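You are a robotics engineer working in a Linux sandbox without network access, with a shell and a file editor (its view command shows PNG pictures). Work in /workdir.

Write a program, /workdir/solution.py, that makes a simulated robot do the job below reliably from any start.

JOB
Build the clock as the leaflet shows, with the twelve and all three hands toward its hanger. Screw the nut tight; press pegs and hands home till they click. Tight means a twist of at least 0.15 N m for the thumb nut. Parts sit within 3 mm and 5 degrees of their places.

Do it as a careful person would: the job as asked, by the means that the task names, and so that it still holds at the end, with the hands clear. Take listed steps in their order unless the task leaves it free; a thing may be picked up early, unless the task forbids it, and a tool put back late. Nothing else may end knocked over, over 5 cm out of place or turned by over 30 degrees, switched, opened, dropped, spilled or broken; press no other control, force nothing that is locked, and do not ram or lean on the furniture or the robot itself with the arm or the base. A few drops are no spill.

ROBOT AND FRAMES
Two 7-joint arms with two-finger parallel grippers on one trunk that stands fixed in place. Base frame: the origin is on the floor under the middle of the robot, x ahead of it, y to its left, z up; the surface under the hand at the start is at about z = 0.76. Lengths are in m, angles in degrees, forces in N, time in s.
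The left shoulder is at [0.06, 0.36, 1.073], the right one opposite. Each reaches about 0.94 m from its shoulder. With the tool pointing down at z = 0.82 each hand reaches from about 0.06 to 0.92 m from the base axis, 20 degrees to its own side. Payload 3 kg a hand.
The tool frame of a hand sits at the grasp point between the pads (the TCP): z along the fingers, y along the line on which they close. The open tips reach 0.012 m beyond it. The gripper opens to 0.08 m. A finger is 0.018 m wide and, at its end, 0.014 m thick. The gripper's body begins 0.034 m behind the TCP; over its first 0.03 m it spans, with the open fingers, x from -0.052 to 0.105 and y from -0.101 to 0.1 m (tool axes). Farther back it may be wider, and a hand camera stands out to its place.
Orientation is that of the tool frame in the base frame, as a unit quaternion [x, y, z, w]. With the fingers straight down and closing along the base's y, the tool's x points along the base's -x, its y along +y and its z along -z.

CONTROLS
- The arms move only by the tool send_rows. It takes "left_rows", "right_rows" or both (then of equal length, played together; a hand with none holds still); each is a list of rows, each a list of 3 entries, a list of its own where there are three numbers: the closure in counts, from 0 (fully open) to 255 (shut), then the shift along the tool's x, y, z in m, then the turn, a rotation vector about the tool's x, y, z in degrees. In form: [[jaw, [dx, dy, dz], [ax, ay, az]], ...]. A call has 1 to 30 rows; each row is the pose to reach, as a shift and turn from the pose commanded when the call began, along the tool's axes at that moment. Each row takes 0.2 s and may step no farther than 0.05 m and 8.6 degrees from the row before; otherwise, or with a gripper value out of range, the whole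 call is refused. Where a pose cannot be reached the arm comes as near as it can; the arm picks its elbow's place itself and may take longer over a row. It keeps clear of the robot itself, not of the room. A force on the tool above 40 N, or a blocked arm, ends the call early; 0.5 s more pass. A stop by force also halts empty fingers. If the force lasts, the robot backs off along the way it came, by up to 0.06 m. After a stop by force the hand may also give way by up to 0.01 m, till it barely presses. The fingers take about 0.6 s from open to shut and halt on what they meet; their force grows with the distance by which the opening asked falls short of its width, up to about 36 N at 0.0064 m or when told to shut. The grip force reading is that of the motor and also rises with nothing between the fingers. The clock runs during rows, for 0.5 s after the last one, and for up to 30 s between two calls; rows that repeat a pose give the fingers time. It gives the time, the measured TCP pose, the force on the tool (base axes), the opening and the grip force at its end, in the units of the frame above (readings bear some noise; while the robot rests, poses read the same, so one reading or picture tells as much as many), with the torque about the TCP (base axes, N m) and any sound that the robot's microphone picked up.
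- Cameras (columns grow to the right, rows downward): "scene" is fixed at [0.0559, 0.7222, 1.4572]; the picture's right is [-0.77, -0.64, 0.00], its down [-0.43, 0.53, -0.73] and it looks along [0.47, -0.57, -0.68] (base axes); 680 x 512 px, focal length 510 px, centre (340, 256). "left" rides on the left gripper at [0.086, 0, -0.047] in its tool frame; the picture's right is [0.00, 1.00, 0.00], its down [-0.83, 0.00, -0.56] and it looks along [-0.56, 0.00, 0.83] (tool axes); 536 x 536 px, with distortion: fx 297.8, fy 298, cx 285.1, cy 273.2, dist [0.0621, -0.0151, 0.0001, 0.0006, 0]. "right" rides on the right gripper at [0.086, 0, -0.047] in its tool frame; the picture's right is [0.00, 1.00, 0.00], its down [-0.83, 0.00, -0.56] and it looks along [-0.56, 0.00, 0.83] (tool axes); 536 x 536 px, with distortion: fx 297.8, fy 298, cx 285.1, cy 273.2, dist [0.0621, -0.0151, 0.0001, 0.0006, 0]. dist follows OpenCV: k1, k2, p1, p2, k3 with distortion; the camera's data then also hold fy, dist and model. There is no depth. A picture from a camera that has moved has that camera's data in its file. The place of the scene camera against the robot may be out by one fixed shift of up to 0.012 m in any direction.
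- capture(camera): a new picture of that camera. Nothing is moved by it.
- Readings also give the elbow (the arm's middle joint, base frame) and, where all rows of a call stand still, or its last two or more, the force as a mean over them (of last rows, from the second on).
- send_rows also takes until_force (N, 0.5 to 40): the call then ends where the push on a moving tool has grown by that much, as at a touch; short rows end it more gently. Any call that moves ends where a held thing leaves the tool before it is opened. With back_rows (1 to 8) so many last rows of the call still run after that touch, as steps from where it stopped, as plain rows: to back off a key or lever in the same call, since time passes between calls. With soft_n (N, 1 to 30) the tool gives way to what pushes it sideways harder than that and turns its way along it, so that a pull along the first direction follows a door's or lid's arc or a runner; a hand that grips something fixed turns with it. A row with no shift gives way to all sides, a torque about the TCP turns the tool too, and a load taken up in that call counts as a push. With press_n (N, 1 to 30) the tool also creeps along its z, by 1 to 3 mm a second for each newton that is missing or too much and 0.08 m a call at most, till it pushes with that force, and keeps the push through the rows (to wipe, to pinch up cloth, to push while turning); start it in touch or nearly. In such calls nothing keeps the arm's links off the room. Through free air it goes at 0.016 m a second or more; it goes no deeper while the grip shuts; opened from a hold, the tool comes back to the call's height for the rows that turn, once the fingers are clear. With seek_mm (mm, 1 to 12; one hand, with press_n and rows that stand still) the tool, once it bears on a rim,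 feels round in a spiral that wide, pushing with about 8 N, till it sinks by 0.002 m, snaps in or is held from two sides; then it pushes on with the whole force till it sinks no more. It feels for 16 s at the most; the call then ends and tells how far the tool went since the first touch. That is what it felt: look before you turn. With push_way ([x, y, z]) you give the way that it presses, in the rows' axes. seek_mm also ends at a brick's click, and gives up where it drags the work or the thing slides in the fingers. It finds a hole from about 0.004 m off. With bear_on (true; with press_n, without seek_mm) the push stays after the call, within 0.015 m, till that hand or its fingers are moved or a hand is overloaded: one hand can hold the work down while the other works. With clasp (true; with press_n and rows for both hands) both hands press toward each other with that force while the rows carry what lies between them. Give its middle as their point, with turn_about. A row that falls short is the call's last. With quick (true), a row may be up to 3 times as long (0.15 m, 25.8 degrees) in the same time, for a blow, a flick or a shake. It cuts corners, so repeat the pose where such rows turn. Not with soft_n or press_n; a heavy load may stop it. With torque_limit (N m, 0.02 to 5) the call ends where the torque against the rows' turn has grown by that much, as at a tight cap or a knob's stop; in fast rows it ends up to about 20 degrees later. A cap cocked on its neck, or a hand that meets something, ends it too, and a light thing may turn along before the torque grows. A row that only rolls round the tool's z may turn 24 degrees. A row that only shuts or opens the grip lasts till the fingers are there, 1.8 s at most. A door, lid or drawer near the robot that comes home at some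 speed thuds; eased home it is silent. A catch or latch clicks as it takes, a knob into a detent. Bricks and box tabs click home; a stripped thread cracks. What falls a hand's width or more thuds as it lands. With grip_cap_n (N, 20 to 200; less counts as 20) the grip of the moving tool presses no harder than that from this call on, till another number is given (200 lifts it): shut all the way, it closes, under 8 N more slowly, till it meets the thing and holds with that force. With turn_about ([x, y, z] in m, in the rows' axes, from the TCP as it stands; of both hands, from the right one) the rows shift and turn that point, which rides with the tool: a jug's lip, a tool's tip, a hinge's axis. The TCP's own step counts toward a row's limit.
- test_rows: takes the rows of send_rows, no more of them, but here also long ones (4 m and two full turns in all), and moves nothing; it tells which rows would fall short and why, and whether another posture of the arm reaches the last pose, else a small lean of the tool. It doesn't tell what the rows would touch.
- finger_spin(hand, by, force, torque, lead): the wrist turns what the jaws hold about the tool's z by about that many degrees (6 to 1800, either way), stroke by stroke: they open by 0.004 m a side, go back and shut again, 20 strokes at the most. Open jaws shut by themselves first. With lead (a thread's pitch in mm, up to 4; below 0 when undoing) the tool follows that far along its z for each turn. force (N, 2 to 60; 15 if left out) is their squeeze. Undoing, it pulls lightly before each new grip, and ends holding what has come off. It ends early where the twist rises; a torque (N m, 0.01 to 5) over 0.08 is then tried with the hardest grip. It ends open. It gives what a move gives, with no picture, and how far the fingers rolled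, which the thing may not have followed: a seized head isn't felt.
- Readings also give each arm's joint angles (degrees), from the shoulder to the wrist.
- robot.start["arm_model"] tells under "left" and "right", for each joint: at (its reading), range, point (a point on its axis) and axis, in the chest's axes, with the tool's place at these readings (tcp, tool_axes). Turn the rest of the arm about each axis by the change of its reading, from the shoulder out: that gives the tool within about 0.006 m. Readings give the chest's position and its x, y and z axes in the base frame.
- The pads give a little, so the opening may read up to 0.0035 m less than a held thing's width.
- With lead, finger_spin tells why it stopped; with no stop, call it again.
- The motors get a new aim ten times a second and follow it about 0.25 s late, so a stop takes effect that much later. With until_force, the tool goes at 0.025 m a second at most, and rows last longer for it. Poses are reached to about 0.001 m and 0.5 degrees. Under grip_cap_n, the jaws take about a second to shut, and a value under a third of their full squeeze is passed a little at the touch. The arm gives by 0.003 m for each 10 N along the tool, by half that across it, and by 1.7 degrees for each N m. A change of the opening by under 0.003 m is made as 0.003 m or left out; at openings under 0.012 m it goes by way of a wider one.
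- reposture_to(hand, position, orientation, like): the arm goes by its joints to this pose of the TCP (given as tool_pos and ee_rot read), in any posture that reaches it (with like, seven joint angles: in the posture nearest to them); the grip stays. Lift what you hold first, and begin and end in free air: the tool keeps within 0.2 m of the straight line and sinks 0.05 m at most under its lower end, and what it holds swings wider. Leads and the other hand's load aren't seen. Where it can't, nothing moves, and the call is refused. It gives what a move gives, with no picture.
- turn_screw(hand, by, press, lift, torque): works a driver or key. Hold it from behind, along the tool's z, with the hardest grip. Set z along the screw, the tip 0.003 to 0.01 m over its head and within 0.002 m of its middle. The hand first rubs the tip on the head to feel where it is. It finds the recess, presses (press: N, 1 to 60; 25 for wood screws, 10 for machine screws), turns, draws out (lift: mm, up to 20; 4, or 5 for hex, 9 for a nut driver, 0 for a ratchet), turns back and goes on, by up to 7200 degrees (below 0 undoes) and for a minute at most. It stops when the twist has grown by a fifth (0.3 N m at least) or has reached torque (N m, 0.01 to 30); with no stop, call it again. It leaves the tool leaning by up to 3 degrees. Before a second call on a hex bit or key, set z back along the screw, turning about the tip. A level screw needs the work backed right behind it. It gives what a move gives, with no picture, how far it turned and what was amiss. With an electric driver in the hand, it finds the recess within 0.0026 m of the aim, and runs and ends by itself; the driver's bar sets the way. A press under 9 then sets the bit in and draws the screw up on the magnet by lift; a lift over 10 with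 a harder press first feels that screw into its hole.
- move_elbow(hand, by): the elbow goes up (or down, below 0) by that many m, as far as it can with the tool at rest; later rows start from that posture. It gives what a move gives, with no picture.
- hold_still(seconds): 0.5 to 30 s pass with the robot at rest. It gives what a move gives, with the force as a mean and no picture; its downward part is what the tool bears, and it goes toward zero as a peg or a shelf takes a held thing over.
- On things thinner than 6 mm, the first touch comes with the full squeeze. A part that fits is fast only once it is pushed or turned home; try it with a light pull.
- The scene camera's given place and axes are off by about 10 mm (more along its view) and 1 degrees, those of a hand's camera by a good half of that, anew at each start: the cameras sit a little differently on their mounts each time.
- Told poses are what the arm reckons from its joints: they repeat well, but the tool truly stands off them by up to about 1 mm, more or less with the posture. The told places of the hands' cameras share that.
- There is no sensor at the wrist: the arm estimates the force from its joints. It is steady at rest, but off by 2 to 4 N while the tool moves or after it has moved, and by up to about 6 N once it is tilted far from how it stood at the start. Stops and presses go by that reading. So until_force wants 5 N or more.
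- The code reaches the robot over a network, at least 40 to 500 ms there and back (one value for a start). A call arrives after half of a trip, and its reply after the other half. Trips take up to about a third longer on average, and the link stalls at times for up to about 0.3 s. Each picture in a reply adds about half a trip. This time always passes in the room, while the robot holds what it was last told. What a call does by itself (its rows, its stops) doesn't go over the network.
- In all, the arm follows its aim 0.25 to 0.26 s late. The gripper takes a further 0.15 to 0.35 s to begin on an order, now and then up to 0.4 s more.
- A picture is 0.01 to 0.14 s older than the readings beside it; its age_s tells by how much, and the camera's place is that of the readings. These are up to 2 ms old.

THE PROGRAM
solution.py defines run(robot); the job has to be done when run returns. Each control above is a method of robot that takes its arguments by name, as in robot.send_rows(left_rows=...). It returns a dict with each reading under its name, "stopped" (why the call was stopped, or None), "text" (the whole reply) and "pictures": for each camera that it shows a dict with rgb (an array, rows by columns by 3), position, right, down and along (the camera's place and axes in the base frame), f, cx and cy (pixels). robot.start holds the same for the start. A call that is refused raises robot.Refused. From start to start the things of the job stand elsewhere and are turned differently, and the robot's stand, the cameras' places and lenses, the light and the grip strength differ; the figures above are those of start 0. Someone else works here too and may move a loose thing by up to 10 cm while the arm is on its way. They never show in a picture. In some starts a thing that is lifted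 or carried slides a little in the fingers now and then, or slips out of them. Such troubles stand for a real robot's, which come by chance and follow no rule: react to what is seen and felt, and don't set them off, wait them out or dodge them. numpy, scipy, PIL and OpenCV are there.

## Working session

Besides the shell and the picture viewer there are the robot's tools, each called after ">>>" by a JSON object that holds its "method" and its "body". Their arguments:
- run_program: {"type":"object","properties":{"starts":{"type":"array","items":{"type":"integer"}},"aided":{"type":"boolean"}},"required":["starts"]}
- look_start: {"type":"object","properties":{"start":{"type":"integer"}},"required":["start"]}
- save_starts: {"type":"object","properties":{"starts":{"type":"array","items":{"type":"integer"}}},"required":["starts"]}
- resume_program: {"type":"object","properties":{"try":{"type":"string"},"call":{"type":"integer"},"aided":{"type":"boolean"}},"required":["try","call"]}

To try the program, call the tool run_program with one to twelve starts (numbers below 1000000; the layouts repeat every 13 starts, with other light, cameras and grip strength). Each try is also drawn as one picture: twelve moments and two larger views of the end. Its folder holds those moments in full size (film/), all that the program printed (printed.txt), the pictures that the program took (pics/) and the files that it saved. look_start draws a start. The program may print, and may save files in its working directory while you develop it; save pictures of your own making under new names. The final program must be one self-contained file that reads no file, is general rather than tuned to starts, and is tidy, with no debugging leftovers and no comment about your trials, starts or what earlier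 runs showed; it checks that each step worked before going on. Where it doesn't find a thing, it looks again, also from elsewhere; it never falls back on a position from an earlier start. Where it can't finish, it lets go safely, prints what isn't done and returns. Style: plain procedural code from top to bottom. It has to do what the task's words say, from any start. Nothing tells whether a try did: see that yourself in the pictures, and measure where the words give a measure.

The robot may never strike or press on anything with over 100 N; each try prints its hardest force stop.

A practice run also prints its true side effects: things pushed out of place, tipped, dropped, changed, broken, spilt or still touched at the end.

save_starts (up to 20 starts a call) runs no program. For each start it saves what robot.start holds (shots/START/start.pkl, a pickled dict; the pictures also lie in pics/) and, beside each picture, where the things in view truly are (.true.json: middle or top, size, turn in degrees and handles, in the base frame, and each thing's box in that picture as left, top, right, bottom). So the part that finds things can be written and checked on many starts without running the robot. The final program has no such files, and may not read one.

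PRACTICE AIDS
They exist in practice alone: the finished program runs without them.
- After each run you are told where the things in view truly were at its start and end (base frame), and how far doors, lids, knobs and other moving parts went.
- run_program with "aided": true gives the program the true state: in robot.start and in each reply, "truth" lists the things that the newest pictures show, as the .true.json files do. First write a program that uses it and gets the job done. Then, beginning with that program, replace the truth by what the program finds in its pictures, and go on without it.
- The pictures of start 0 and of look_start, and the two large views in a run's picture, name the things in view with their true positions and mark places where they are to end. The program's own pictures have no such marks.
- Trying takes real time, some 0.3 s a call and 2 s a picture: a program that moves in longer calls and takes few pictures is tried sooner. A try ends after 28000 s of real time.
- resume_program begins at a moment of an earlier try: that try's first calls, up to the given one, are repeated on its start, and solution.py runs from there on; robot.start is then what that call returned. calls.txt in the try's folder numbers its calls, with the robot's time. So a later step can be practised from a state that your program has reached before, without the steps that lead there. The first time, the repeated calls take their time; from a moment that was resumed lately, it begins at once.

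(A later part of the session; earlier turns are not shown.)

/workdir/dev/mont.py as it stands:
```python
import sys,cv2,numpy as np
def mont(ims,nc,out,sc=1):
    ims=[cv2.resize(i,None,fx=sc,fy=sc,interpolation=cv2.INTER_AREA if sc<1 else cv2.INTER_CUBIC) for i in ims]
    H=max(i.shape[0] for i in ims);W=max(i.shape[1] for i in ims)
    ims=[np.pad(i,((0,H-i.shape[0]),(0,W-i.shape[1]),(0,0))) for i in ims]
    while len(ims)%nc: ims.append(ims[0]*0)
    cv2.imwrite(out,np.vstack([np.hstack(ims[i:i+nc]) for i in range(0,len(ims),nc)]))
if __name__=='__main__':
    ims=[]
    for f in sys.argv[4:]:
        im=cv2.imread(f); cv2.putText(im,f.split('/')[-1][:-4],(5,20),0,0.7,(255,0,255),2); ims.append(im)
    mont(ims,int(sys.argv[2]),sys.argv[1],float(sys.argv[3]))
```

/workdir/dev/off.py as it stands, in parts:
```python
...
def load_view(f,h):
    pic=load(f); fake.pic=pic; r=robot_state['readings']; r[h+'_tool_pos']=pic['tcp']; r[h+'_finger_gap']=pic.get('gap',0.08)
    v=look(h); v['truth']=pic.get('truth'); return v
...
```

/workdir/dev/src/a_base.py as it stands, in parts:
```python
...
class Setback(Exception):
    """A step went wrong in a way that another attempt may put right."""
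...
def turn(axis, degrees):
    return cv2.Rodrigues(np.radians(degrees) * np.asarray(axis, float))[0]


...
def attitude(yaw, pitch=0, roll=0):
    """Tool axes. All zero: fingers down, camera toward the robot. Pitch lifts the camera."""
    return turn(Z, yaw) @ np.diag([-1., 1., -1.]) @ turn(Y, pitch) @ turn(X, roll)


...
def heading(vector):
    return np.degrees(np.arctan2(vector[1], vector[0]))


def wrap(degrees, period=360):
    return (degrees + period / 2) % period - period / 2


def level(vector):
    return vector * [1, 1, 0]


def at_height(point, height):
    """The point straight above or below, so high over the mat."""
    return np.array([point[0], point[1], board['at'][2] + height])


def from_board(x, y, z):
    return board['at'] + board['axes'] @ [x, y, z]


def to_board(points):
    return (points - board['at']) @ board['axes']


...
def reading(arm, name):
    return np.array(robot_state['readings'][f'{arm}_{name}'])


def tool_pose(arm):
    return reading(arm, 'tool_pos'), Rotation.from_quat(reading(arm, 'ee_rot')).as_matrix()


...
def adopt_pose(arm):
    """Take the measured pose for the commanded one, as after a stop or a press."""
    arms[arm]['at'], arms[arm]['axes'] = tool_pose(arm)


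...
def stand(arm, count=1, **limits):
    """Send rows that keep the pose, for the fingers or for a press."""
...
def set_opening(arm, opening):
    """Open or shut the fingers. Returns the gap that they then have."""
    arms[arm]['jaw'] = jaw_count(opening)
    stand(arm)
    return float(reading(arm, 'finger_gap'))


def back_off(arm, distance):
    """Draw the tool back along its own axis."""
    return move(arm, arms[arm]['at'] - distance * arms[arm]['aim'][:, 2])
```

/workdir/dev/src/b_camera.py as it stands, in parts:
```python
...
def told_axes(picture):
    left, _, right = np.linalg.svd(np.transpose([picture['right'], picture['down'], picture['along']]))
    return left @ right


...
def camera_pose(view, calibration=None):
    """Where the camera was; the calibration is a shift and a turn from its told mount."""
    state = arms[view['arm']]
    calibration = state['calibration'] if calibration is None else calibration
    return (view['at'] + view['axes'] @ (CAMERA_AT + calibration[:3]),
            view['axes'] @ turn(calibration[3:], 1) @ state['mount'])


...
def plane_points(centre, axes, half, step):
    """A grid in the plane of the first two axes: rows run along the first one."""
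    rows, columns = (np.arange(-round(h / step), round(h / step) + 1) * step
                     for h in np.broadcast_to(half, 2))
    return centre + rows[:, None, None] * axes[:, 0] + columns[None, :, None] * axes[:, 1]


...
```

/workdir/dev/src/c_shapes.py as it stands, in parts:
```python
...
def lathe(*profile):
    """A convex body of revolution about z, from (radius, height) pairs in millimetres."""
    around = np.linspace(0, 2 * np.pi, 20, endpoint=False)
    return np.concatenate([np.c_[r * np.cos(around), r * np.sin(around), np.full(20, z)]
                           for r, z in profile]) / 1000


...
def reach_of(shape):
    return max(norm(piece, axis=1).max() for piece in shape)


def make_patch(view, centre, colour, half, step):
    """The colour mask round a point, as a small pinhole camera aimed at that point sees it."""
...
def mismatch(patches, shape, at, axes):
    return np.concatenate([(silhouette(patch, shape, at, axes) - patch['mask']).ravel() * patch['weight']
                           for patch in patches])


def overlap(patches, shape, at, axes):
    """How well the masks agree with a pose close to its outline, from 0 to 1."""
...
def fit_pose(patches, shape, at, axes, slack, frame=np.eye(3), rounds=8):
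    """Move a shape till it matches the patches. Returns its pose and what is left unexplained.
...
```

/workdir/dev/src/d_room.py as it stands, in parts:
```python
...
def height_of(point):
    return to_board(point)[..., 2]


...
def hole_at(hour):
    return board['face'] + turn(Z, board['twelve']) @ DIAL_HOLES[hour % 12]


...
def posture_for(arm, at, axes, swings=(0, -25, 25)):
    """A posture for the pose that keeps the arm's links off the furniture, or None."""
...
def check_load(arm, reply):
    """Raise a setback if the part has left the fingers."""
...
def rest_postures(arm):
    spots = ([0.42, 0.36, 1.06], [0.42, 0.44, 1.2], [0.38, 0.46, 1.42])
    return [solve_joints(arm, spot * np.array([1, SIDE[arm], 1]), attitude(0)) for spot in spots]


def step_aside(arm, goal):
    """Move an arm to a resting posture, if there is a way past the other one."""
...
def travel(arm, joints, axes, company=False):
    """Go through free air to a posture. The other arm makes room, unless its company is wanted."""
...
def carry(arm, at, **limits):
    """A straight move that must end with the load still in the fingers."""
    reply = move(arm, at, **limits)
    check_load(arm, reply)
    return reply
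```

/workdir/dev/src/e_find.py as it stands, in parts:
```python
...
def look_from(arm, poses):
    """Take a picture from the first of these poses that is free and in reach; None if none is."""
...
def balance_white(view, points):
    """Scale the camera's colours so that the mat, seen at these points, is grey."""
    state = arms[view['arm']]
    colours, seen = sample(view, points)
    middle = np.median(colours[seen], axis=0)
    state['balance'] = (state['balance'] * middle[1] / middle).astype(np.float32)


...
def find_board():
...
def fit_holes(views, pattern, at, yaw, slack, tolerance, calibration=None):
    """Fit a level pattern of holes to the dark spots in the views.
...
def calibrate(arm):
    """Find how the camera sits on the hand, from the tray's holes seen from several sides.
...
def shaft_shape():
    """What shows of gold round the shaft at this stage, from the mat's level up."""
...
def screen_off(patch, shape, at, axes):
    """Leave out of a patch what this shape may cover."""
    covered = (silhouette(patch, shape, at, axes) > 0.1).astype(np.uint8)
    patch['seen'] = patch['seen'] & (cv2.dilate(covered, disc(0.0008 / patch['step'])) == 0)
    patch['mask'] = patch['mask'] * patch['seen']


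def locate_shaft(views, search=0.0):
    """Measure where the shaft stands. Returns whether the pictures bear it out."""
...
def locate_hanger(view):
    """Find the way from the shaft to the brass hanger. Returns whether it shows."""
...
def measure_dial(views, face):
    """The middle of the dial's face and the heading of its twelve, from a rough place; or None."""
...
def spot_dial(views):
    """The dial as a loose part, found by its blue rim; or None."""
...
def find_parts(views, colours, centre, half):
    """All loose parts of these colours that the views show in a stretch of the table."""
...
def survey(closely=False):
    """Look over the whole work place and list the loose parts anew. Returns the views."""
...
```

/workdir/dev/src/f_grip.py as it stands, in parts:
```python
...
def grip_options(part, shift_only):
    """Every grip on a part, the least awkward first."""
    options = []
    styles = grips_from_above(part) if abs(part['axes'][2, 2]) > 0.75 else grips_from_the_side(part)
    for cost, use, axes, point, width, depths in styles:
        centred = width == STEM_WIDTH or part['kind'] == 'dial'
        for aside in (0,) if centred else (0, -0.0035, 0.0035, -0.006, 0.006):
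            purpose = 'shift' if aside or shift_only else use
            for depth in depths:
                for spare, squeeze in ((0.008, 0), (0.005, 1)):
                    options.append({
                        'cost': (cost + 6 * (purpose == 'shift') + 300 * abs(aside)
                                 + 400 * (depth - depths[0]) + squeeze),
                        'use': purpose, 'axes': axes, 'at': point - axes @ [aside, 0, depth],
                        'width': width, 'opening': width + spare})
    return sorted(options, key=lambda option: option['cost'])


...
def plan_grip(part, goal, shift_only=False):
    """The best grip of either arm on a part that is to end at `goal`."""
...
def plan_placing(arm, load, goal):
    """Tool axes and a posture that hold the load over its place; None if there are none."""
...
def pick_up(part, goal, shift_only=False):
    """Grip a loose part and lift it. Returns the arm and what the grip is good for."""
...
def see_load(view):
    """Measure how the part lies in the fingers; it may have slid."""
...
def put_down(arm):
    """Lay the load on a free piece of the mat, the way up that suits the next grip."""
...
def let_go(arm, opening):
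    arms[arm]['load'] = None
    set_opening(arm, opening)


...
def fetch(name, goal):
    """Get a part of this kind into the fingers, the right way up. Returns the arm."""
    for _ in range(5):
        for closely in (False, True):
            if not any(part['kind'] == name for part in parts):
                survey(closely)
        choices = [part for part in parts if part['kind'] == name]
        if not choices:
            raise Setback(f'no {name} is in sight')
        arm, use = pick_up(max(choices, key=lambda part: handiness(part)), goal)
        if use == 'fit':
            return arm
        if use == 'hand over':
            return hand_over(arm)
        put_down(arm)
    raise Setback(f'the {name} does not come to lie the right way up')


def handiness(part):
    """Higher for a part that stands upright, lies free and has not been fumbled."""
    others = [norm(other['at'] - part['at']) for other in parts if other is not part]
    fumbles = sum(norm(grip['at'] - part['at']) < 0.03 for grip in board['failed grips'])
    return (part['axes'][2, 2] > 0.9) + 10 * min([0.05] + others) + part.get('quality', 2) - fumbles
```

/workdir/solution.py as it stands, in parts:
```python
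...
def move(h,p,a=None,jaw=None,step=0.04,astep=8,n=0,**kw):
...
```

```bash
cd /workdir/dev/src; cat > g_steps.py <<'E'


# ---------------------------------------------------------------- parts that go on the shaft

LOWEST_OVER_SHAFT = 0.052       # lower than this, the TCP brings the palm onto the shaft's tip
PRESS, NUT_TORQUE, THREAD_PITCH = 22, 0.22, 0.75


def views_of_clock(arm):
    """A slanting and a steep picture of the shaft by an empty hand, which stays over it."""
    over = at_height(board['shaft'], SHAFT_TOP + 0.035)
    present = heading(-arms[arm]['aim'][:, 0])
    slanting = look_from(arm, [(over, attitude(present + extra)) for extra in (0, 30, -30, 60, -60, 90, -90, 180)])
    if not slanting:
        raise Setback(f'the {arm} hand cannot look at the clock')
    move(arm, over - arms[arm]['aim'] @ [0.05, 0, 0.03])
    return [slanting, look(arm)]


def seen_on_shaft(name, views):
    """The pose in which a part sits on the shaft, home or not; None if it is not there."""
    kind, shaft = KINDS[name], board['shaft']
    if name == 'dial':
        found = measure_dial(views, shaft + DIAL_FACE * Z)
        on = found and norm(level(found[0] - shaft)) < 0.005
        return (found[0] + 0.005 * Z, turn(Z, found[1])) if on else None
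    if name == 'rubber washer':
        # Black on black: it shows by hiding the foot of the thread.
        patches = [make_patch(view, shaft + 0.03 * Z, 'gold', 0.012, 0.0004) for view in views]
        foot = min(np.arange(24, 56), key=lambda foot: np.sum(
            mismatch(patches, [lathe((4, foot), (4, 59))], shaft, np.eye(3)) ** 2)) / 1000
        return (shaft + (foot - 0.0015) * Z, np.eye(3)) if foot > MOVEMENT_TOP + 0.0018 else None
    shape, pointer = kind['shape'], name in POINTERS
    fits = []
    for step in (0.001, 0.0005):
        patches = [make_patch(view, shaft + SEATS[name] * Z, kind['colour'], reach_of(shape) + 0.02, step)
                   for view in views]
        for patch in patches:
            if not pointer:
                screen_off(patch, shaft_shape(), shaft, np.eye(3))
            for other in POINTERS[:POINTERS.index(name)] if pointer else ():
                if KINDS[other]['colour'] == kind['colour']:
                    screen_off(patch, KINDS[other]['shape'], *board['fitted'][other])
        starts = fits or [(shaft + height * Z, turn(Z, yaw)) for yaw in range(0, 360, 4 if pointer else 360)
                          for height in np.arange(SEATS[name], SEATS[name] + 0.017, 0.004)]
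        start = min(starts, key=lambda pose: np.sum(mismatch(patches, shape, *pose) ** 2))
        fits = [fit_pose(patches, shape, *start, [0.0003, 0.0003, 0.005, 2, 2, 10 * pointer])[:2]]
    return fits[0] if overlap(patches, shape, *fits[0]) > 0.5 else None


def see_held_dial(view):
    load = arms[view['arm']]['load']
    face = view['at'] + view['axes'] @ load['at'] - 0.005 * Z
    twelve = heading(view['axes'] @ load['axes'][:, 0])
    for tolerance in (0.016, 0.003):
        face, twelve, _, count = fit_holes([view], DIAL_HOLES, face, twelve, [0.002, 0.001, 0.001, 10], tolerance)
    if count >= 3:
        load.update(at=view['axes'].T @ (face + 0.005 * Z - view['at']), axes=view['axes'].T @ turn(Z, twelve))


def load_height(arm):
    return height_of(arms[arm]['at'] + arms[arm]['axes'] @ arms[arm]['load']['at'])


def feel_in(arm, force, width):
    """Press down and feel round for the hole."""
    check_load(arm, stand(arm, 3, press_n=force, seek_mm=width))


def lower_onto_shaft(arm, height):
    """Thread the load on the shaft and bring its middle down to about this height."""
    load = arms[arm]['load']
    name = load['kind']
    plan = plan_placing(arm, load, board['shaft'])
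    if not plan:
        raise Setback(f'the {arm} hand cannot bring the {name} to the shaft')
    axes = plan[0]
    travel(arm, plan[1], axes)
    near = look(arm)
    if name == 'dial':
        see_held_dial(near)
    else:
        see_load(near)
        carry(arm, arms[arm]['at'] - axes @ [0.045, 0, 0.01])
        views = [near, look(arm)]
        if not (locate_shaft(views) or locate_shaft(views, 0.015)):
            raise Setback('the shaft is not where it was')
    if name == 'dial' or name in POINTERS:
        axes = turn(Z, heading(board['hanger']) - heading(axes @ load['axes'][:, 0])) @ axes
    underside = np.concatenate(KINDS[name]['shape'])[:, 2].min()
    offset = axes @ load['at']
    height = max(height, LOWEST_OVER_SHAFT + offset[2])
    carry(arm, at_height(board['shaft'], SHAFT_TOP + 0.02 - underside) - offset, axes=axes)
    carry(arm, at_height(board['shaft'], SHAFT_TOP + 0.003 - underside) - offset, step=0.01)
    for _ in range(3):
        carry(arm, at_height(arms[arm]['at'], height - offset[2]), step=0.003, until_force=6)
        if load_height(arm) < height + 0.003:
            return
        if name == 'dial' or name in POINTERS:
            feel_in(arm, 9, 2)
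        else:
            nudge(arm)
    if load_height(arm) > height + 0.003:
        raise Setback(f'the {name} does not go down the shaft')


def nudge(arm):
    """Work a washer or the nut past a step of the shaft, on which it rests off centre."""
    start = arms[arm]['at']
    for yaw in (0, 180, 90, 270):
        aside = start + turn(Z, yaw) @ arms[arm]['aim'][:, 0] * 0.0012
        carry(arm, aside + 0.002 * Z)
        if not carry(arm, aside - 0.004 * Z, step=0.002, until_force=6)['stopped']:
            return


def leave_shaft(arm):
    let_go(arm, float(reading(arm, 'finger_gap')) + 0.014)
    move(arm, at_height(arms[arm]['at'], SHAFT_TOP + 0.035), step=0.02)


def inspect_shaft(name, arm):
    """Look at the clock. Returns the part's pose on the shaft, or None."""
    views = views_of_clock(arm)
    locate_shaft(views) if name != 'nut' and name != 'brass washer' else None
    return seen_on_shaft(name, views)


def bring_to_shaft(name, height, again):
    """Fetch a part and thread it on, unless it has landed there before. Returns the arm."""
    if again:
        arm = board['last arm']
        if inspect_shaft(name, arm):
            return arm
    arm = board['last arm'] = fetch(name, board['shaft'])
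    lower_onto_shaft(arm, height)
    return arm


def close_on_shaft(arm, at, opening, yaws):
    """Bring the open fingers down round a part on the shaft, to a TCP position."""
    present = heading(-arms[arm]['aim'][:, 0])
    over = at_height(at, SHAFT_TOP + 0.025)
    set_opening(arm, opening)
    if not look_from(arm, [(over, attitude(yaw)) for yaw in sorted(yaws, key=lambda yaw: abs(wrap(yaw - present)))]):
        raise Setback(f'the {arm} hand cannot reach the shaft')
    move(arm, over)
    move(arm, at, step=0.004, until_force=TOUCH)


def press_from_above(arm, top, opening, yaws):
    """Push a part home with the finger tips. Returns whether it clicked."""
    clicks = robot_state['clicks']
    close_on_shaft(arm, top + (FINGER_TIP - 0.001) * Z, opening, yaws)
    if robot_state['clicks'] == clicks:
        stand(arm, 8, press_n=PRESS + 6)
    move(arm, at_height(arms[arm]['at'], SHAFT_TOP + 0.035), step=0.02)
    return robot_state['clicks'] > clicks


def turn_to_hanger(arm, name, pose):
    """Grip the dial or a hand where it sits and turn it toward the hanger."""
    at, axes = pose
    error = wrap(heading(board['hanger']) - heading(axes[:, 0]))
    yaws = range(0, 360, 15) if name == 'dial' else heading(axes[:, 0]) + np.array([22.5, -22.5, 157.5, -157.5])
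    grip = at_height(board['shaft'], height_of(at) + 0.011)
    yaws = [yaw for yaw in yaws if posture_for(arm, grip, attitude(yaw + error)) is not None]
    close_on_shaft(arm, grip, KINDS[name]['width'] + 0.012, yaws)
    set_opening(arm, 0)
    move(arm, arms[arm]['at'], turn(Z, error) @ arms[arm]['aim'], torque_limit=0.3)
    leave_shaft(arm)


def off_hanger(pose):
    return abs(wrap(heading(pose[1][:, 0]) - heading(board['hanger'])))


def fit_washer(name, again):
    arm = bring_to_shaft(name, SEATS[name] + 0.003, again)
    if arms[arm]['load']:
        leave_shaft(arm)
    pose = inspect_shaft(name, arm)
    if not pose:
        raise Setback(f'the {name} is not on the shaft')
    board['fitted'][name] = pose


def fit_dial(name, again):
    arm = bring_to_shaft(name, SEATS[name] - 0.0005, again)
    if arms[arm]['load']:
        leave_shaft(arm)
    for _ in range(4):
        pose = seen_on_shaft(name, views_of_clock(arm))
        if not pose:
            raise Setback('the dial is not on the shaft')
        if height_of(pose[0]) > SEATS[name] + 0.002:
            press_from_above(arm, pose[0] + 0.005 * Z, 0.016, range(0, 360, 30))
        elif off_hanger(pose) > 1.5:
            turn_to_hanger(arm, name, pose)
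        else:
            board['fitted'][name] = pose
            board.update(face=pose[0] - 0.005 * Z, twelve=heading(pose[1][:, 0]))
            return
    raise Setback('the dial does not sit as it should')


def screw_nut(name, again):
    arm = bring_to_shaft(name, THREAD_TOP - 0.001, again)
    if not arms[arm]['load']:
        pose = inspect_shaft(name, arm)
        close_on_shaft(arm, at_height(board['shaft'], height_of(pose[0]) + 0.009), 0.036, range(0, 360, 15))
    arms[arm]['load'] = None
    for _ in range(5):
        reply = call('finger_spin', hand=arm, by=1800, lead=THREAD_PITCH, torque=NUT_TORQUE)
        adopt_pose(arm)
        if reply['stopped'] and 'torque asked' in reply['stopped']:
            break
    arms[arm]['aim'] = arms[arm]['axes']
    leave_shaft(arm)
    views = views_of_clock(arm)
    pose = seen_on_shaft(name, views)
    if not (reply['stopped'] and 'torque asked' in reply['stopped'] and pose):
        raise Setback('the nut does not tighten')
    board['fitted'][name] = pose
    locate_shaft(views)
    found = measure_dial(views, board['face'])
    if found:
        board['face'], board['twelve'] = found


def press_hand(name, again):
    clicks = board.setdefault(f'clicks before {name}', robot_state['clicks'])
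    arm = bring_to_shaft(name, SEATS[name] + 0.001, again)
    load = arms[arm]['load']
    if load:
        if robot_state['clicks'] == clicks:
            check_load(arm, stand(arm, 8, press_n=PRESS))
        leave_shaft(arm)
    for _ in range(4):
        pose = inspect_shaft(name, arm)
        if not pose:
            raise Setback(f'the {name} is not on the shaft')
        if off_hanger(pose) > 3:
            turn_to_hanger(arm, name, pose)
        elif robot_state['clicks'] == clicks:
            top = at_height(board['shaft'], SEATS[name] + KINDS[name]['height'] / 2)
            press_from_above(arm, top, 0 if name == 'second hand' else 0.008, range(0, 360, 30))
        else:
            board['fitted'][name] = pose
            return
    raise Setback(f'the {name} does not click home toward the hanger')


# ---------------------------------------------------------------- the hour pegs

def peg_kind(hour):
    return 'red peg' if hour % 3 == 0 else 'gold peg'


def track_dial(view):
    """Follow the dial by its open holes; the case has a little play between its chocks."""
    face, twelve = board['face'], board['twelve']
    open_holes = DIAL_HOLES[[hour % 12 for hour in range(1, 13) if hour not in board['pegs']]]
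    for tolerance in (0.009, 0.002):
        face, twelve, _, count = fit_holes([view], open_holes, face, twelve, [0.003, 0.003, 0.0004, 1], tolerance)
    if count:
        board['shaft'] = board['shaft'] + level(face - board['face'])
        board['hanger'] = turn(Z, twelve - board['twelve']) @ board['hanger']
        board['face'], board['twelve'] = face, twelve


def peg_stands(hour, view):
    """Whether a peg of the right colour stands in this hour's hole."""
    head = hole_at(hour) + 0.006 * Z
    patches = [make_patch(view, head, KINDS[peg_kind(hour)]['colour'], 0.018, 0.0005)]
    at, axes, _ = fit_pose(patches, [PEG_HEAD], head, np.eye(3), [0.001, 0.001, 0.003, 0, 0, 0])
    return overlap(patches, [PEG_HEAD], at, axes) > 0.65 and norm(at - head) < 0.007


def set_peg(hour, again):
    name, clicks = peg_kind(hour), board.setdefault(f'clicks before {hour}', robot_state['clicks'])
    arm = board['last arm']
    if not (again and peg_stands(hour, views_of_clock(arm)[1])):
        arm = board['last arm'] = fetch(name, hole_at(hour) + 0.006 * Z)
        load = arms[arm]['load']
        plan = plan_placing(arm, load, hole_at(hour) + 0.006 * Z)
        if not plan:
            raise Setback(f'the {arm} hand cannot bring the {name} to its hole')
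        travel(arm, plan[1], plan[0])
        view = look(arm)
        see_load(view)
        track_dial(view)
        offset = plan[0] @ (load['at'] - 0.013 * load['axes'][:, 2])
        carry(arm, hole_at(hour) + 0.006 * Z - offset, step=0.015)
        carry(arm, hole_at(hour) - 0.006 * Z - offset, step=0.003, until_force=6)
        if robot_state['clicks'] == clicks:
            feel_in(arm, PRESS, 3)
        let_go(arm, 0.024)
        move(arm, at_height(arms[arm]['at'], DIAL_FACE + 0.055), step=0.025)
        if not peg_stands(hour, look(arm)):
            raise Setback(f'the {name} does not stand in the hole of the {hour}')
    radial = heading(hole_at(hour) - board['face'])
    for _ in range(2):
        if robot_state['clicks'] == clicks:
            press_from_above(arm, hole_at(hour) + 0.012 * Z, 0, radial + np.array([0, 180, 30, -30, 150, -150]))
    if robot_state['clicks'] == clicks:
        raise Setback(f'the peg of the {hour} does not click')
    board['pegs'].append(hour)


def room_to_roll(part):
    """How far a peg on its side can roll before it goes over the front edge that it lies on."""
    x, _, height = to_board(part['at'])
    if 'peg' not in part['kind'] or abs(part['axes'][2, 2]) > 0.75:
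        return np.inf
    edge = MAT_EDGE if height > 0.003 else TABLE_EDGE
    return (x - edge) / max(abs(part['axes'][:, 2] @ board['axes'][:, 1]), 0.3)


def secure_edge_pegs(_, again):
    """Lay the pegs that could roll off the table's front edge farther in."""
    for _ in range(4):
        part = min(parts, key=room_to_roll)
        if room_to_roll(part) > 0.008:
            return
        put_down(pick_up(part, board['shaft'], shift_only=True)[0])


# ---------------------------------------------------------------- the job

def start_up(robot):
    start = robot.start
    robot_state.update(robot=robot, readings=dict(start), model=start['arm_model'], clicks=0,
                       chest_at=np.array(start['chest position']), chest_axes=np.transpose(start['chest axes']))
    parts.clear()
    board.clear()
    board.update({'fitted': {}, 'pegs': [], 'failed grips': [], 'last arm': 'right'})
    for arm in ARMS:
        at, axes = tool_pose(arm)
        arms[arm] = {'at': at, 'axes': axes, 'aim': axes, 'jaw': 0, 'load': None,
                     'mount': axes.T @ told_axes(start['pictures'][arm]), 'calibration': np.zeros(6),
                     'offset': np.zeros(3), 'balance': np.ones(3, np.float32)}


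def take_stock(_, again):
    """Find the board, set up both cameras, and find the clock and its loose parts."""
    find_board()
    for arm in ARMS:
        calibrate(arm)
    views = survey()
    near_shaft = sorted(views, key=lambda view: norm(camera_pose(view)[0] - board['shaft']))[:3]
    if not locate_shaft(near_shaft, 0.02):
        raise Setback('the shaft is not in sight')
    if not any(locate_hanger(view) for view in near_shaft):
        raise Setback('the hanger is not in sight')


def clear_hands():
    """Lift both hands off the work and lay down whatever they hold."""
    for arm in ARMS:
        try:
            if 'at' in board and height_of(arms[arm]['at']) < SHAFT_TOP + 0.02:
                check_load(arm, back_off(arm, min(0.07, SHAFT_TOP + 0.03 - height_of(arms[arm]['at']))))
            if arms[arm]['load']:
                put_down(arm)
        except Setback as trouble:
            print(f'While clearing the {arm} hand: {trouble}.')


def attempt(step, subject):
    """Do a step; after a setback clear the hands, look everything over and try again."""
    for count in range(5):
        try:
            if count and step is not take_stock:
                survey()
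            step(subject, count > 0)
            return True
        except Setback as trouble:
            print(f'Setback: {trouble}.')
            clear_hands()
    return False


def run(robot):
    start_up(robot)
    steps = [('finding the parts', take_stock, None), ('securing the pegs at the edge', secure_edge_pegs, None),
             ('rubber washer', fit_washer, 'rubber washer'), ('dial', fit_dial, 'dial'),
             ('brass washer', fit_washer, 'brass washer'), ('nut', screw_nut, 'nut')]
    steps += [(f'peg {hour}', set_peg, hour) for hour in (12, 3, 6, 9, 1, 2, 4, 5, 7, 8, 10, 11)]
    steps += [(name, press_hand, name) for name in POINTERS]
    while steps and attempt(*steps[0][1:]):
        steps.pop(0)
    for arm in ARMS:
        try:
            any(step_aside(arm, rest) for rest in rest_postures(arm))
        except Setback as trouble:
            print(f'While drawing back: {trouble}.')
    print('Not done: ' + ', '.join(step[0] for step in steps) + '.' if steps else 'The clock is built.')
E
python - <<'E'
s=open('f_grip.py').read()
s=s.replace("+ 400 * (depth - depths[0]) + squeeze),","+ 400 * (depth - depths[0]) + squeeze + (purpose == 'shift' and centred)),")
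s=s.replace("max(choices, key=lambda part: handiness(part))","max(choices, key=handiness)")
open('f_grip.py','w').write(s)
E
cat > ../debug.py <<'E'


# ================= development hooks (not part of the final program)
import pickle as _pk, time as _tm, traceback as _tb
_log=open('log.txt','w',buffering=1); _D={'n':0,'calls':0,'t0':_tm.time(),'truth':None}
np.set_printoptions(suppress=True,precision=4,linewidth=200)
def _L(*a): print(f"[{_D['calls']} {robot_state['readings']['time']:.0f}s {_tm.time()-_D['t0']:.0f}w]",*a,file=_log)
def _mm(v): return str((np.asarray(v)*1000).round(1).tolist())
_call=call
def call(control,**k):
    _D['calls']+=1
    r=_call(control,**k)
    if control=='capture': _D['truth']=r.get('truth'); _D['rgb']=r['pictures'][k['camera']]['rgb']
    else:
        x=[l[:200] for l in r['text'].split('\n') if not any(l.startswith(p) for p in ('left','right','chest','time','stops so'))]
        h=k.get('hand') or ('left' if 'left_rows' in k else 'right')
        if x or 'press_n' in k: _L('   ',control,h,{a:b for a,b in k.items() if a in ('press_n','seek_mm','until_force')},r[h+'_tool_pos'],'F',r[h+'_force'],'gap',r[h+'_finger_gap'],x)
    return r
_look=look
def look(arm):
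    v=_look(arm); _D['n']+=1; v['n']=_D['n']; v['truth']=_D['truth']
    d={k:x for k,x in v.items() if k not in ('rgb','open')}
    d.update(png=cv2.imencode('.png',_D['rgb'][...,::-1])[1],arms=arms,board=board,parts=parts,call=_D['calls'],joints={h:reading(h,'joint angles') for h in ARMS})
    _pk.dump(d,open(f"v{_D['n']:03d}.pkl",'wb')); return v
def _centre(name,at,axes):
    if 'peg' in name: return at-0.0035*axes[:,2]
    if name in POINTERS: return at+axes[:,0]*{'hour hand':.0213,'minute hand':.0363,'second hand':.0388}[name]
    return at-0.004*Z if name=='dial' else at
def _err(name,at,axes,truth=None):
    c=_centre(name,at,axes); key={'gold peg':'gold hour','red peg':'red hour'}.get(name,name)
    T=[t for t in (truth or _D['truth'] or []) if key in t['name'] and 'centre' in t]
    s=f"{name} b{_mm(to_board(at))} up{axes[2,2]:.2f} hd{heading(axes[:,0] if name in POINTERS or name=='dial' else -axes[:,2]):.1f}"
    if T:
        t=min(T,key=lambda t:norm(c-t['centre'])); s+=f" err{_mm(c-t['centre'])} true yaw{wrap(t.get('yaw',0)+90):.0f} tilt{t.get('tilt')}"
    return s
def _wrap(name,after=None,before=None):
    f=globals()[name]
    def g(*a,**k):
        if before: before(*a,**k)
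        t=_tm.process_time(); r=f(*a,**k)
        if after: _L(name,f'v{_D["n"]} {_tm.process_time()-t:.1f}c',after(r,*a,**k))
        return r
    globals()[name]=g
def _held(arm):
    l=arms[arm]['load']; return f"{arm} hold{_mm(l['at'])} ax{l['axes'][:,2].round(2)} "+_err(l['kind'],arms[arm]['at']+arms[arm]['axes']@l['at'],arms[arm]['axes']@l['axes'])
def _ypr(R): y,p,r=Rotation.from_matrix(R@np.diag([-1.,1,-1])).as_euler('ZYX',degrees=True); return [round(y),round(p),round(-r)]
_wrap('calibrate',lambda r,h:f"{h} {_mm(arms[h]['calibration'][:3])} {arms[h]['calibration'][3:].round(2)} off{_mm(arms[h]['offset'])} board{board['at']} {heading(board['axes'][:,0]):.2f}")
_wrap('survey',lambda r,*a:''.join('\n      '+_err(p['kind'],p['at'],p['axes'],[t for v in r for t in v['truth'] or []])+f" q{p.get('quality',0):.2f}" for p in parts))
_wrap('look_again',lambda r,p,v:_err(p['kind'],p['at'],p['axes'])+f" q{p.get('quality',0):.2f} n{len(v)}")
_wrap('plan_grip',lambda r,*a:f"{r['arm']} {r['use']} c{r['cost']:.1f} {_ypr(r['axes'])} b{_mm(to_board(r['at']))} w{r['width']} o{r['opening']:.3f}")
_wrap('pick_up',lambda r,*a,**k:f"{r} gap {reading(r[0],'finger_gap')}")
_wrap('see_load',lambda r,v:_held(v['arm']),lambda v:_L('  prior',_held(v['arm'])))
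_wrap('see_held_dial',lambda r,v:_held(v['arm']),lambda v:_L('  prior',_held(v['arm'])))
_wrap('locate_shaft',lambda r,*a:f"{r} {board['shaft']}")
_wrap('locate_hanger',lambda r,*a:f"{r} {heading(board['hanger']):.2f}")
_wrap('track_dial',lambda r,*a:f"{board['face']} {board['twelve']:.2f}")
_wrap('seen_on_shaft',lambda r,n,v:r and _err(n,*r))
_wrap('peg_stands',lambda r,h,v:f"{h} {r}")
for _n in ('put_down','hand_over','press_from_above','turn_to_hanger','tip_over','step_aside'): _wrap(_n,lambda r,*a:f"{a[0]} {r}")
_wrap('attempt',lambda r,s,x:f"==== {s.__name__} {x} {r}")
_print=print
def print(*a,**k):
    if 'file' not in k: _L('PRINT',*a)
    _print(*a,**k)
_run=run
def run(robot):
    try: _run(robot)
    except Exception: _print(_tb.format_exc()[-1200:]); _L(_tb.format_exc())
E
cat > ../build.sh <<'E'
#!/bin/bash
# build.sh [extra.py]  -> debug build;  build.sh final -> final build
cd /workdir
if [ "$1" = final ]; then cat dev/src/*.py > solution.py; else cat dev/src/*.py dev/debug.py $1 > solution.py; fi
python -m pyflakes solution.py 2>/dev/null; python -m py_compile solution.py && wc -l solution.py
E
chmod +x ../build.sh
cat > ../x1.py <<'E'
def _run(robot):
    start_up(robot); attempt(take_stock,None) and attempt(secure_edge_pegs,None) and attempt(fit_washer,'rubber washer')
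E
cd /workdir; dev/build.sh dev/x1.py
cat > /tmp/z.py <<'E'
import sys; sys.path.insert(0,'/workdir/dev')
from off import *
board.update(fitted={},pegs=[],hanger=X.copy(),shaft=np.array([.425,.105,.7685])); board['failed grips']=[]
D='runs/003_start0/'
vs=[load_view(D+f'right_tray{i}.pkl','right') for i in (0,4)]+[load_view('runs/002_start0/'+n+'.pkl','right') for n in ('r_top',)]+[load_view('runs/002_start0/'+n+'.pkl','left') for n in ('case_top','dial_top')]
balance_white(vs[0],plane_points(from_board(-0.11, 0, 0), board['axes'], (0.035, 0.1), 0.002)); balance_white(vs[3],plane_points(from_board(-0.11, 0, 0), board['axes'], (0.035, 0.1), 0.002))
t0=time.time(); print(locate_shaft(vs[2:],0.02),board['shaft'],locate_hanger(vs[3]),heading(board['hanger']),time.time()-t0)
parts.append(spot_dial(vs)); print(parts,time.time()-t0)
parts.extend(find_parts(vs, ('gold', 'red', 'black'), from_board(0.03, 0.17, 0), (0.28, 0.64))); print(time.time()-t0)
for p in parts:
    t0=time.time()
    try: g=plan_grip(p,board['shaft']); g=(g['arm'],g['use'],round(g['cost'],1),round(heading(-g['axes'][:,0])),g['axes'][2,2].round(2))
    except Setback as e: g=e
    print(p['kind'],p['at'],p['axes'][:,2].round(2),round(heading(p['axes'][:,0])),round(p.get('quality',0),2),g,round(time.time()-t0,1))
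E
python /tmp/z.py 2>&1 | sed 's/np.float64//g'
```

```text
1985 solution.py
Traceback (most recent call last):
  File "/tmp/z.py", line 5, in <module>
    vs=[load_view(D+f'right_tray{i}.pkl','right') for i in (0,4)]+[load_view('runs/002_start0/'+n+'.pkl','right') for n in ('r_top',)]+[load_view('runs/002_start0/'+n+'.pkl','left') for n in ('case_top','dial_top')]
        ~~~~~~~~~^^^^^^^^^^^^^^^^^^^^^^^^^^^^^^^^
  File "/workdir/dev/off.py", line 18, in load_view
    v=look(h); v['truth']=pic.get('truth'); return v
  File "/workdir/dev/src/b_camera.py", line 16, in look
    picture = call('capture', camera=arm)['pictures'][arm]
              ~~~~^^^^^^^^^^^^^^^^^^^^^^^
  File "/workdir/dev/src/a_base.py", line 98, in call
    robot_state['clicks'] += any(word in line for line in reply['text'].splitlines()
    ~~~~~~~~~~~^^^^^^^^^^
KeyError: 'clicks'
```

```bash
cd /workdir; ls dev dev/src; wc -l dev/src/*.py; cat dev/build.sh; cat dev/off.py; cat /tmp/z.py
```

```text
dev:
build.sh
cal1.py
cal2.py
debug.py
e1.py
e10.py
e11.py
e12.py
e13.py
e14.py
e15.py
e16.py
e17.py
e18.py
e2.py
e3.py
e4.py
e5.py
e6.py
e7.py
e8.py
e9.py
geo.py
kin.py
lib0.py
lib1.py
mont.py
off.py
src
x1.py

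dev/src:
a_base.py
b_camera.py
c_shapes.py
d_room.py
e_find.py
f_grip.py
g_steps.py
  211 dev/src/a_base.py
  142 dev/src/b_camera.py
  126 dev/src/c_shapes.py
  290 dev/src/d_room.py
  367 dev/src/e_find.py
  381 dev/src/f_grip.py
  398 dev/src/g_steps.py
 1915 total
#!/bin/bash
# build.sh [extra.py]  -> debug build;  build.sh final -> final build
cd /workdir
if [ "$1" = final ]; then cat dev/src/*.py > solution.py; else cat dev/src/*.py dev/debug.py $1 > solution.py; fi
python -m pyflakes solution.py 2>/dev/null; python -m py_compile solution.py && wc -l solution.py
import glob,pickle,os,time,sys
from mont import mont
for f in sorted(glob.glob('/workdir/dev/src/*.py')): exec(compile(open(f).read(),f,'exec'))
np.set_printoptions(suppress=True,precision=4,linewidth=170)
def load(f): return pickle.load(open(f,'rb'))
class Fake:
    class Refused(Exception): pass
    def capture(s,camera): return {'pictures':{camera:s.pic}}
fake=Fake(); _st=load('/workdir/shots/0/start.pkl')
robot_state.update(robot=fake,readings=dict(_st),model=_st['arm_model'],chest_at=np.array(_st['chest position']),chest_axes=np.array(_st['chest axes']).T)
for h in ARMS:
    M=tool_pose(h)[1].T@told_axes(_st['pictures'][h]); c=np.load(f'/tmp/c_{h}.npy')
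    arms[h]={'mount':M,'calibration':np.r_[M@c[:3],np.degrees(M@c[3:])],'balance':np.ones(3,np.float32),'load':None,'offset':np.array([-.0004,-.0002,-.0022]) if h=='right' else np.array([0,0,.0006])}
arms['right']['calibration']=np.r_[np.array([2.17,-3.26,1.84])/1000,.1,.21,-.23]; arms['left']['calibration']=np.r_[np.array([-9.27,-2.97,9.95])/1000,-.32,-.14,.38]
board.update(at=np.array([.4797,-.125,.7685]),axes=np.eye(3))
def load_view(f,h):
    pic=load(f); fake.pic=pic; r=robot_state['readings']; r[h+'_tool_pos']=pic['tcp']; r[h+'_finger_gap']=pic.get('gap',0.08)
    v=look(h); v['truth']=pic.get('truth'); return v
def wb(v,box):
    r0,r1,c0,c1=box; m=np.median(v['rgb'][r0:r1,c0:c1].reshape(-1,3),0); arms[v['arm']]['balance']=(m[1]/m).astype(np.float32)
def overlay(view,centre,colour,half,step,shape=None,at=None,axes=None,z=3):
    p=make_patch(view,centre,colour,half,step)
    c,_=sample(view,plane_points(centre,np.c_[p['axes'][:,1],p['axes'][:,0]],half,step))
    im=cv2.resize(np.clip(c[...,::-1],0,255).astype(np.uint8),None,fx=z,fy=z,interpolation=cv2.INTER_CUBIC)
    def cont(m,col):
        cs,_=cv2.findContours((cv2.resize(m.astype(np.float32),None,fx=z,fy=z)>0.5).astype(np.uint8),cv2.RETR_LIST,cv2.CHAIN_APPROX_NONE); cv2.drawContours(im,cs,-1,col,1)
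    cont(p['mask'],(255,255,0))
    if shape is not None: cont(silhouette(p,shape,at,axes),(255,0,255))
    return im
import sys; sys.path.insert(0,'/workdir/dev')
from off import *
board.update(fitted={},pegs=[],hanger=X.copy(),shaft=np.array([.425,.105,.7685])); board['failed grips']=[]
D='runs/003_start0/'
vs=[load_view(D+f'right_tray{i}.pkl','right') for i in (0,4)]+[load_view('runs/002_start0/'+n+'.pkl','right') for n in ('r_top',)]+[load_view('runs/002_start0/'+n+'.pkl','left') for n in ('case_top','dial_top')]
balance_white(vs[0],plane_points(from_board(-0.11, 0, 0), board['axes'], (0.035, 0.1), 0.002)); balance_white(vs[3],plane_points(from_board(-0.11, 0, 0), board['axes'], (0.035, 0.1), 0.002))
t0=time.time(); print(locate_shaft(vs[2:],0.02),board['shaft'],locate_hanger(vs[3]),heading(board['hanger']),time.time()-t0)
parts.append(spot_dial(vs)); print(parts,time.time()-t0)
parts.extend(find_parts(vs, ('gold', 'red', 'black'), from_board(0.03, 0.17, 0), (0.28, 0.64))); print(time.time()-t0)
for p in parts:
    t0=time.time()
    try: g=plan_grip(p,board['shaft']); g=(g['arm'],g['use'],round(g['cost'],1),round(heading(-g['axes'][:,0])),g['axes'][2,2].round(2))
    except Setback as e: g=e
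    print(p['kind'],p['at'],p['axes'][:,2].round(2),round(heading(p['axes'][:,0])),round(p.get('quality',0),2),g,round(time.time()-t0,1))
```

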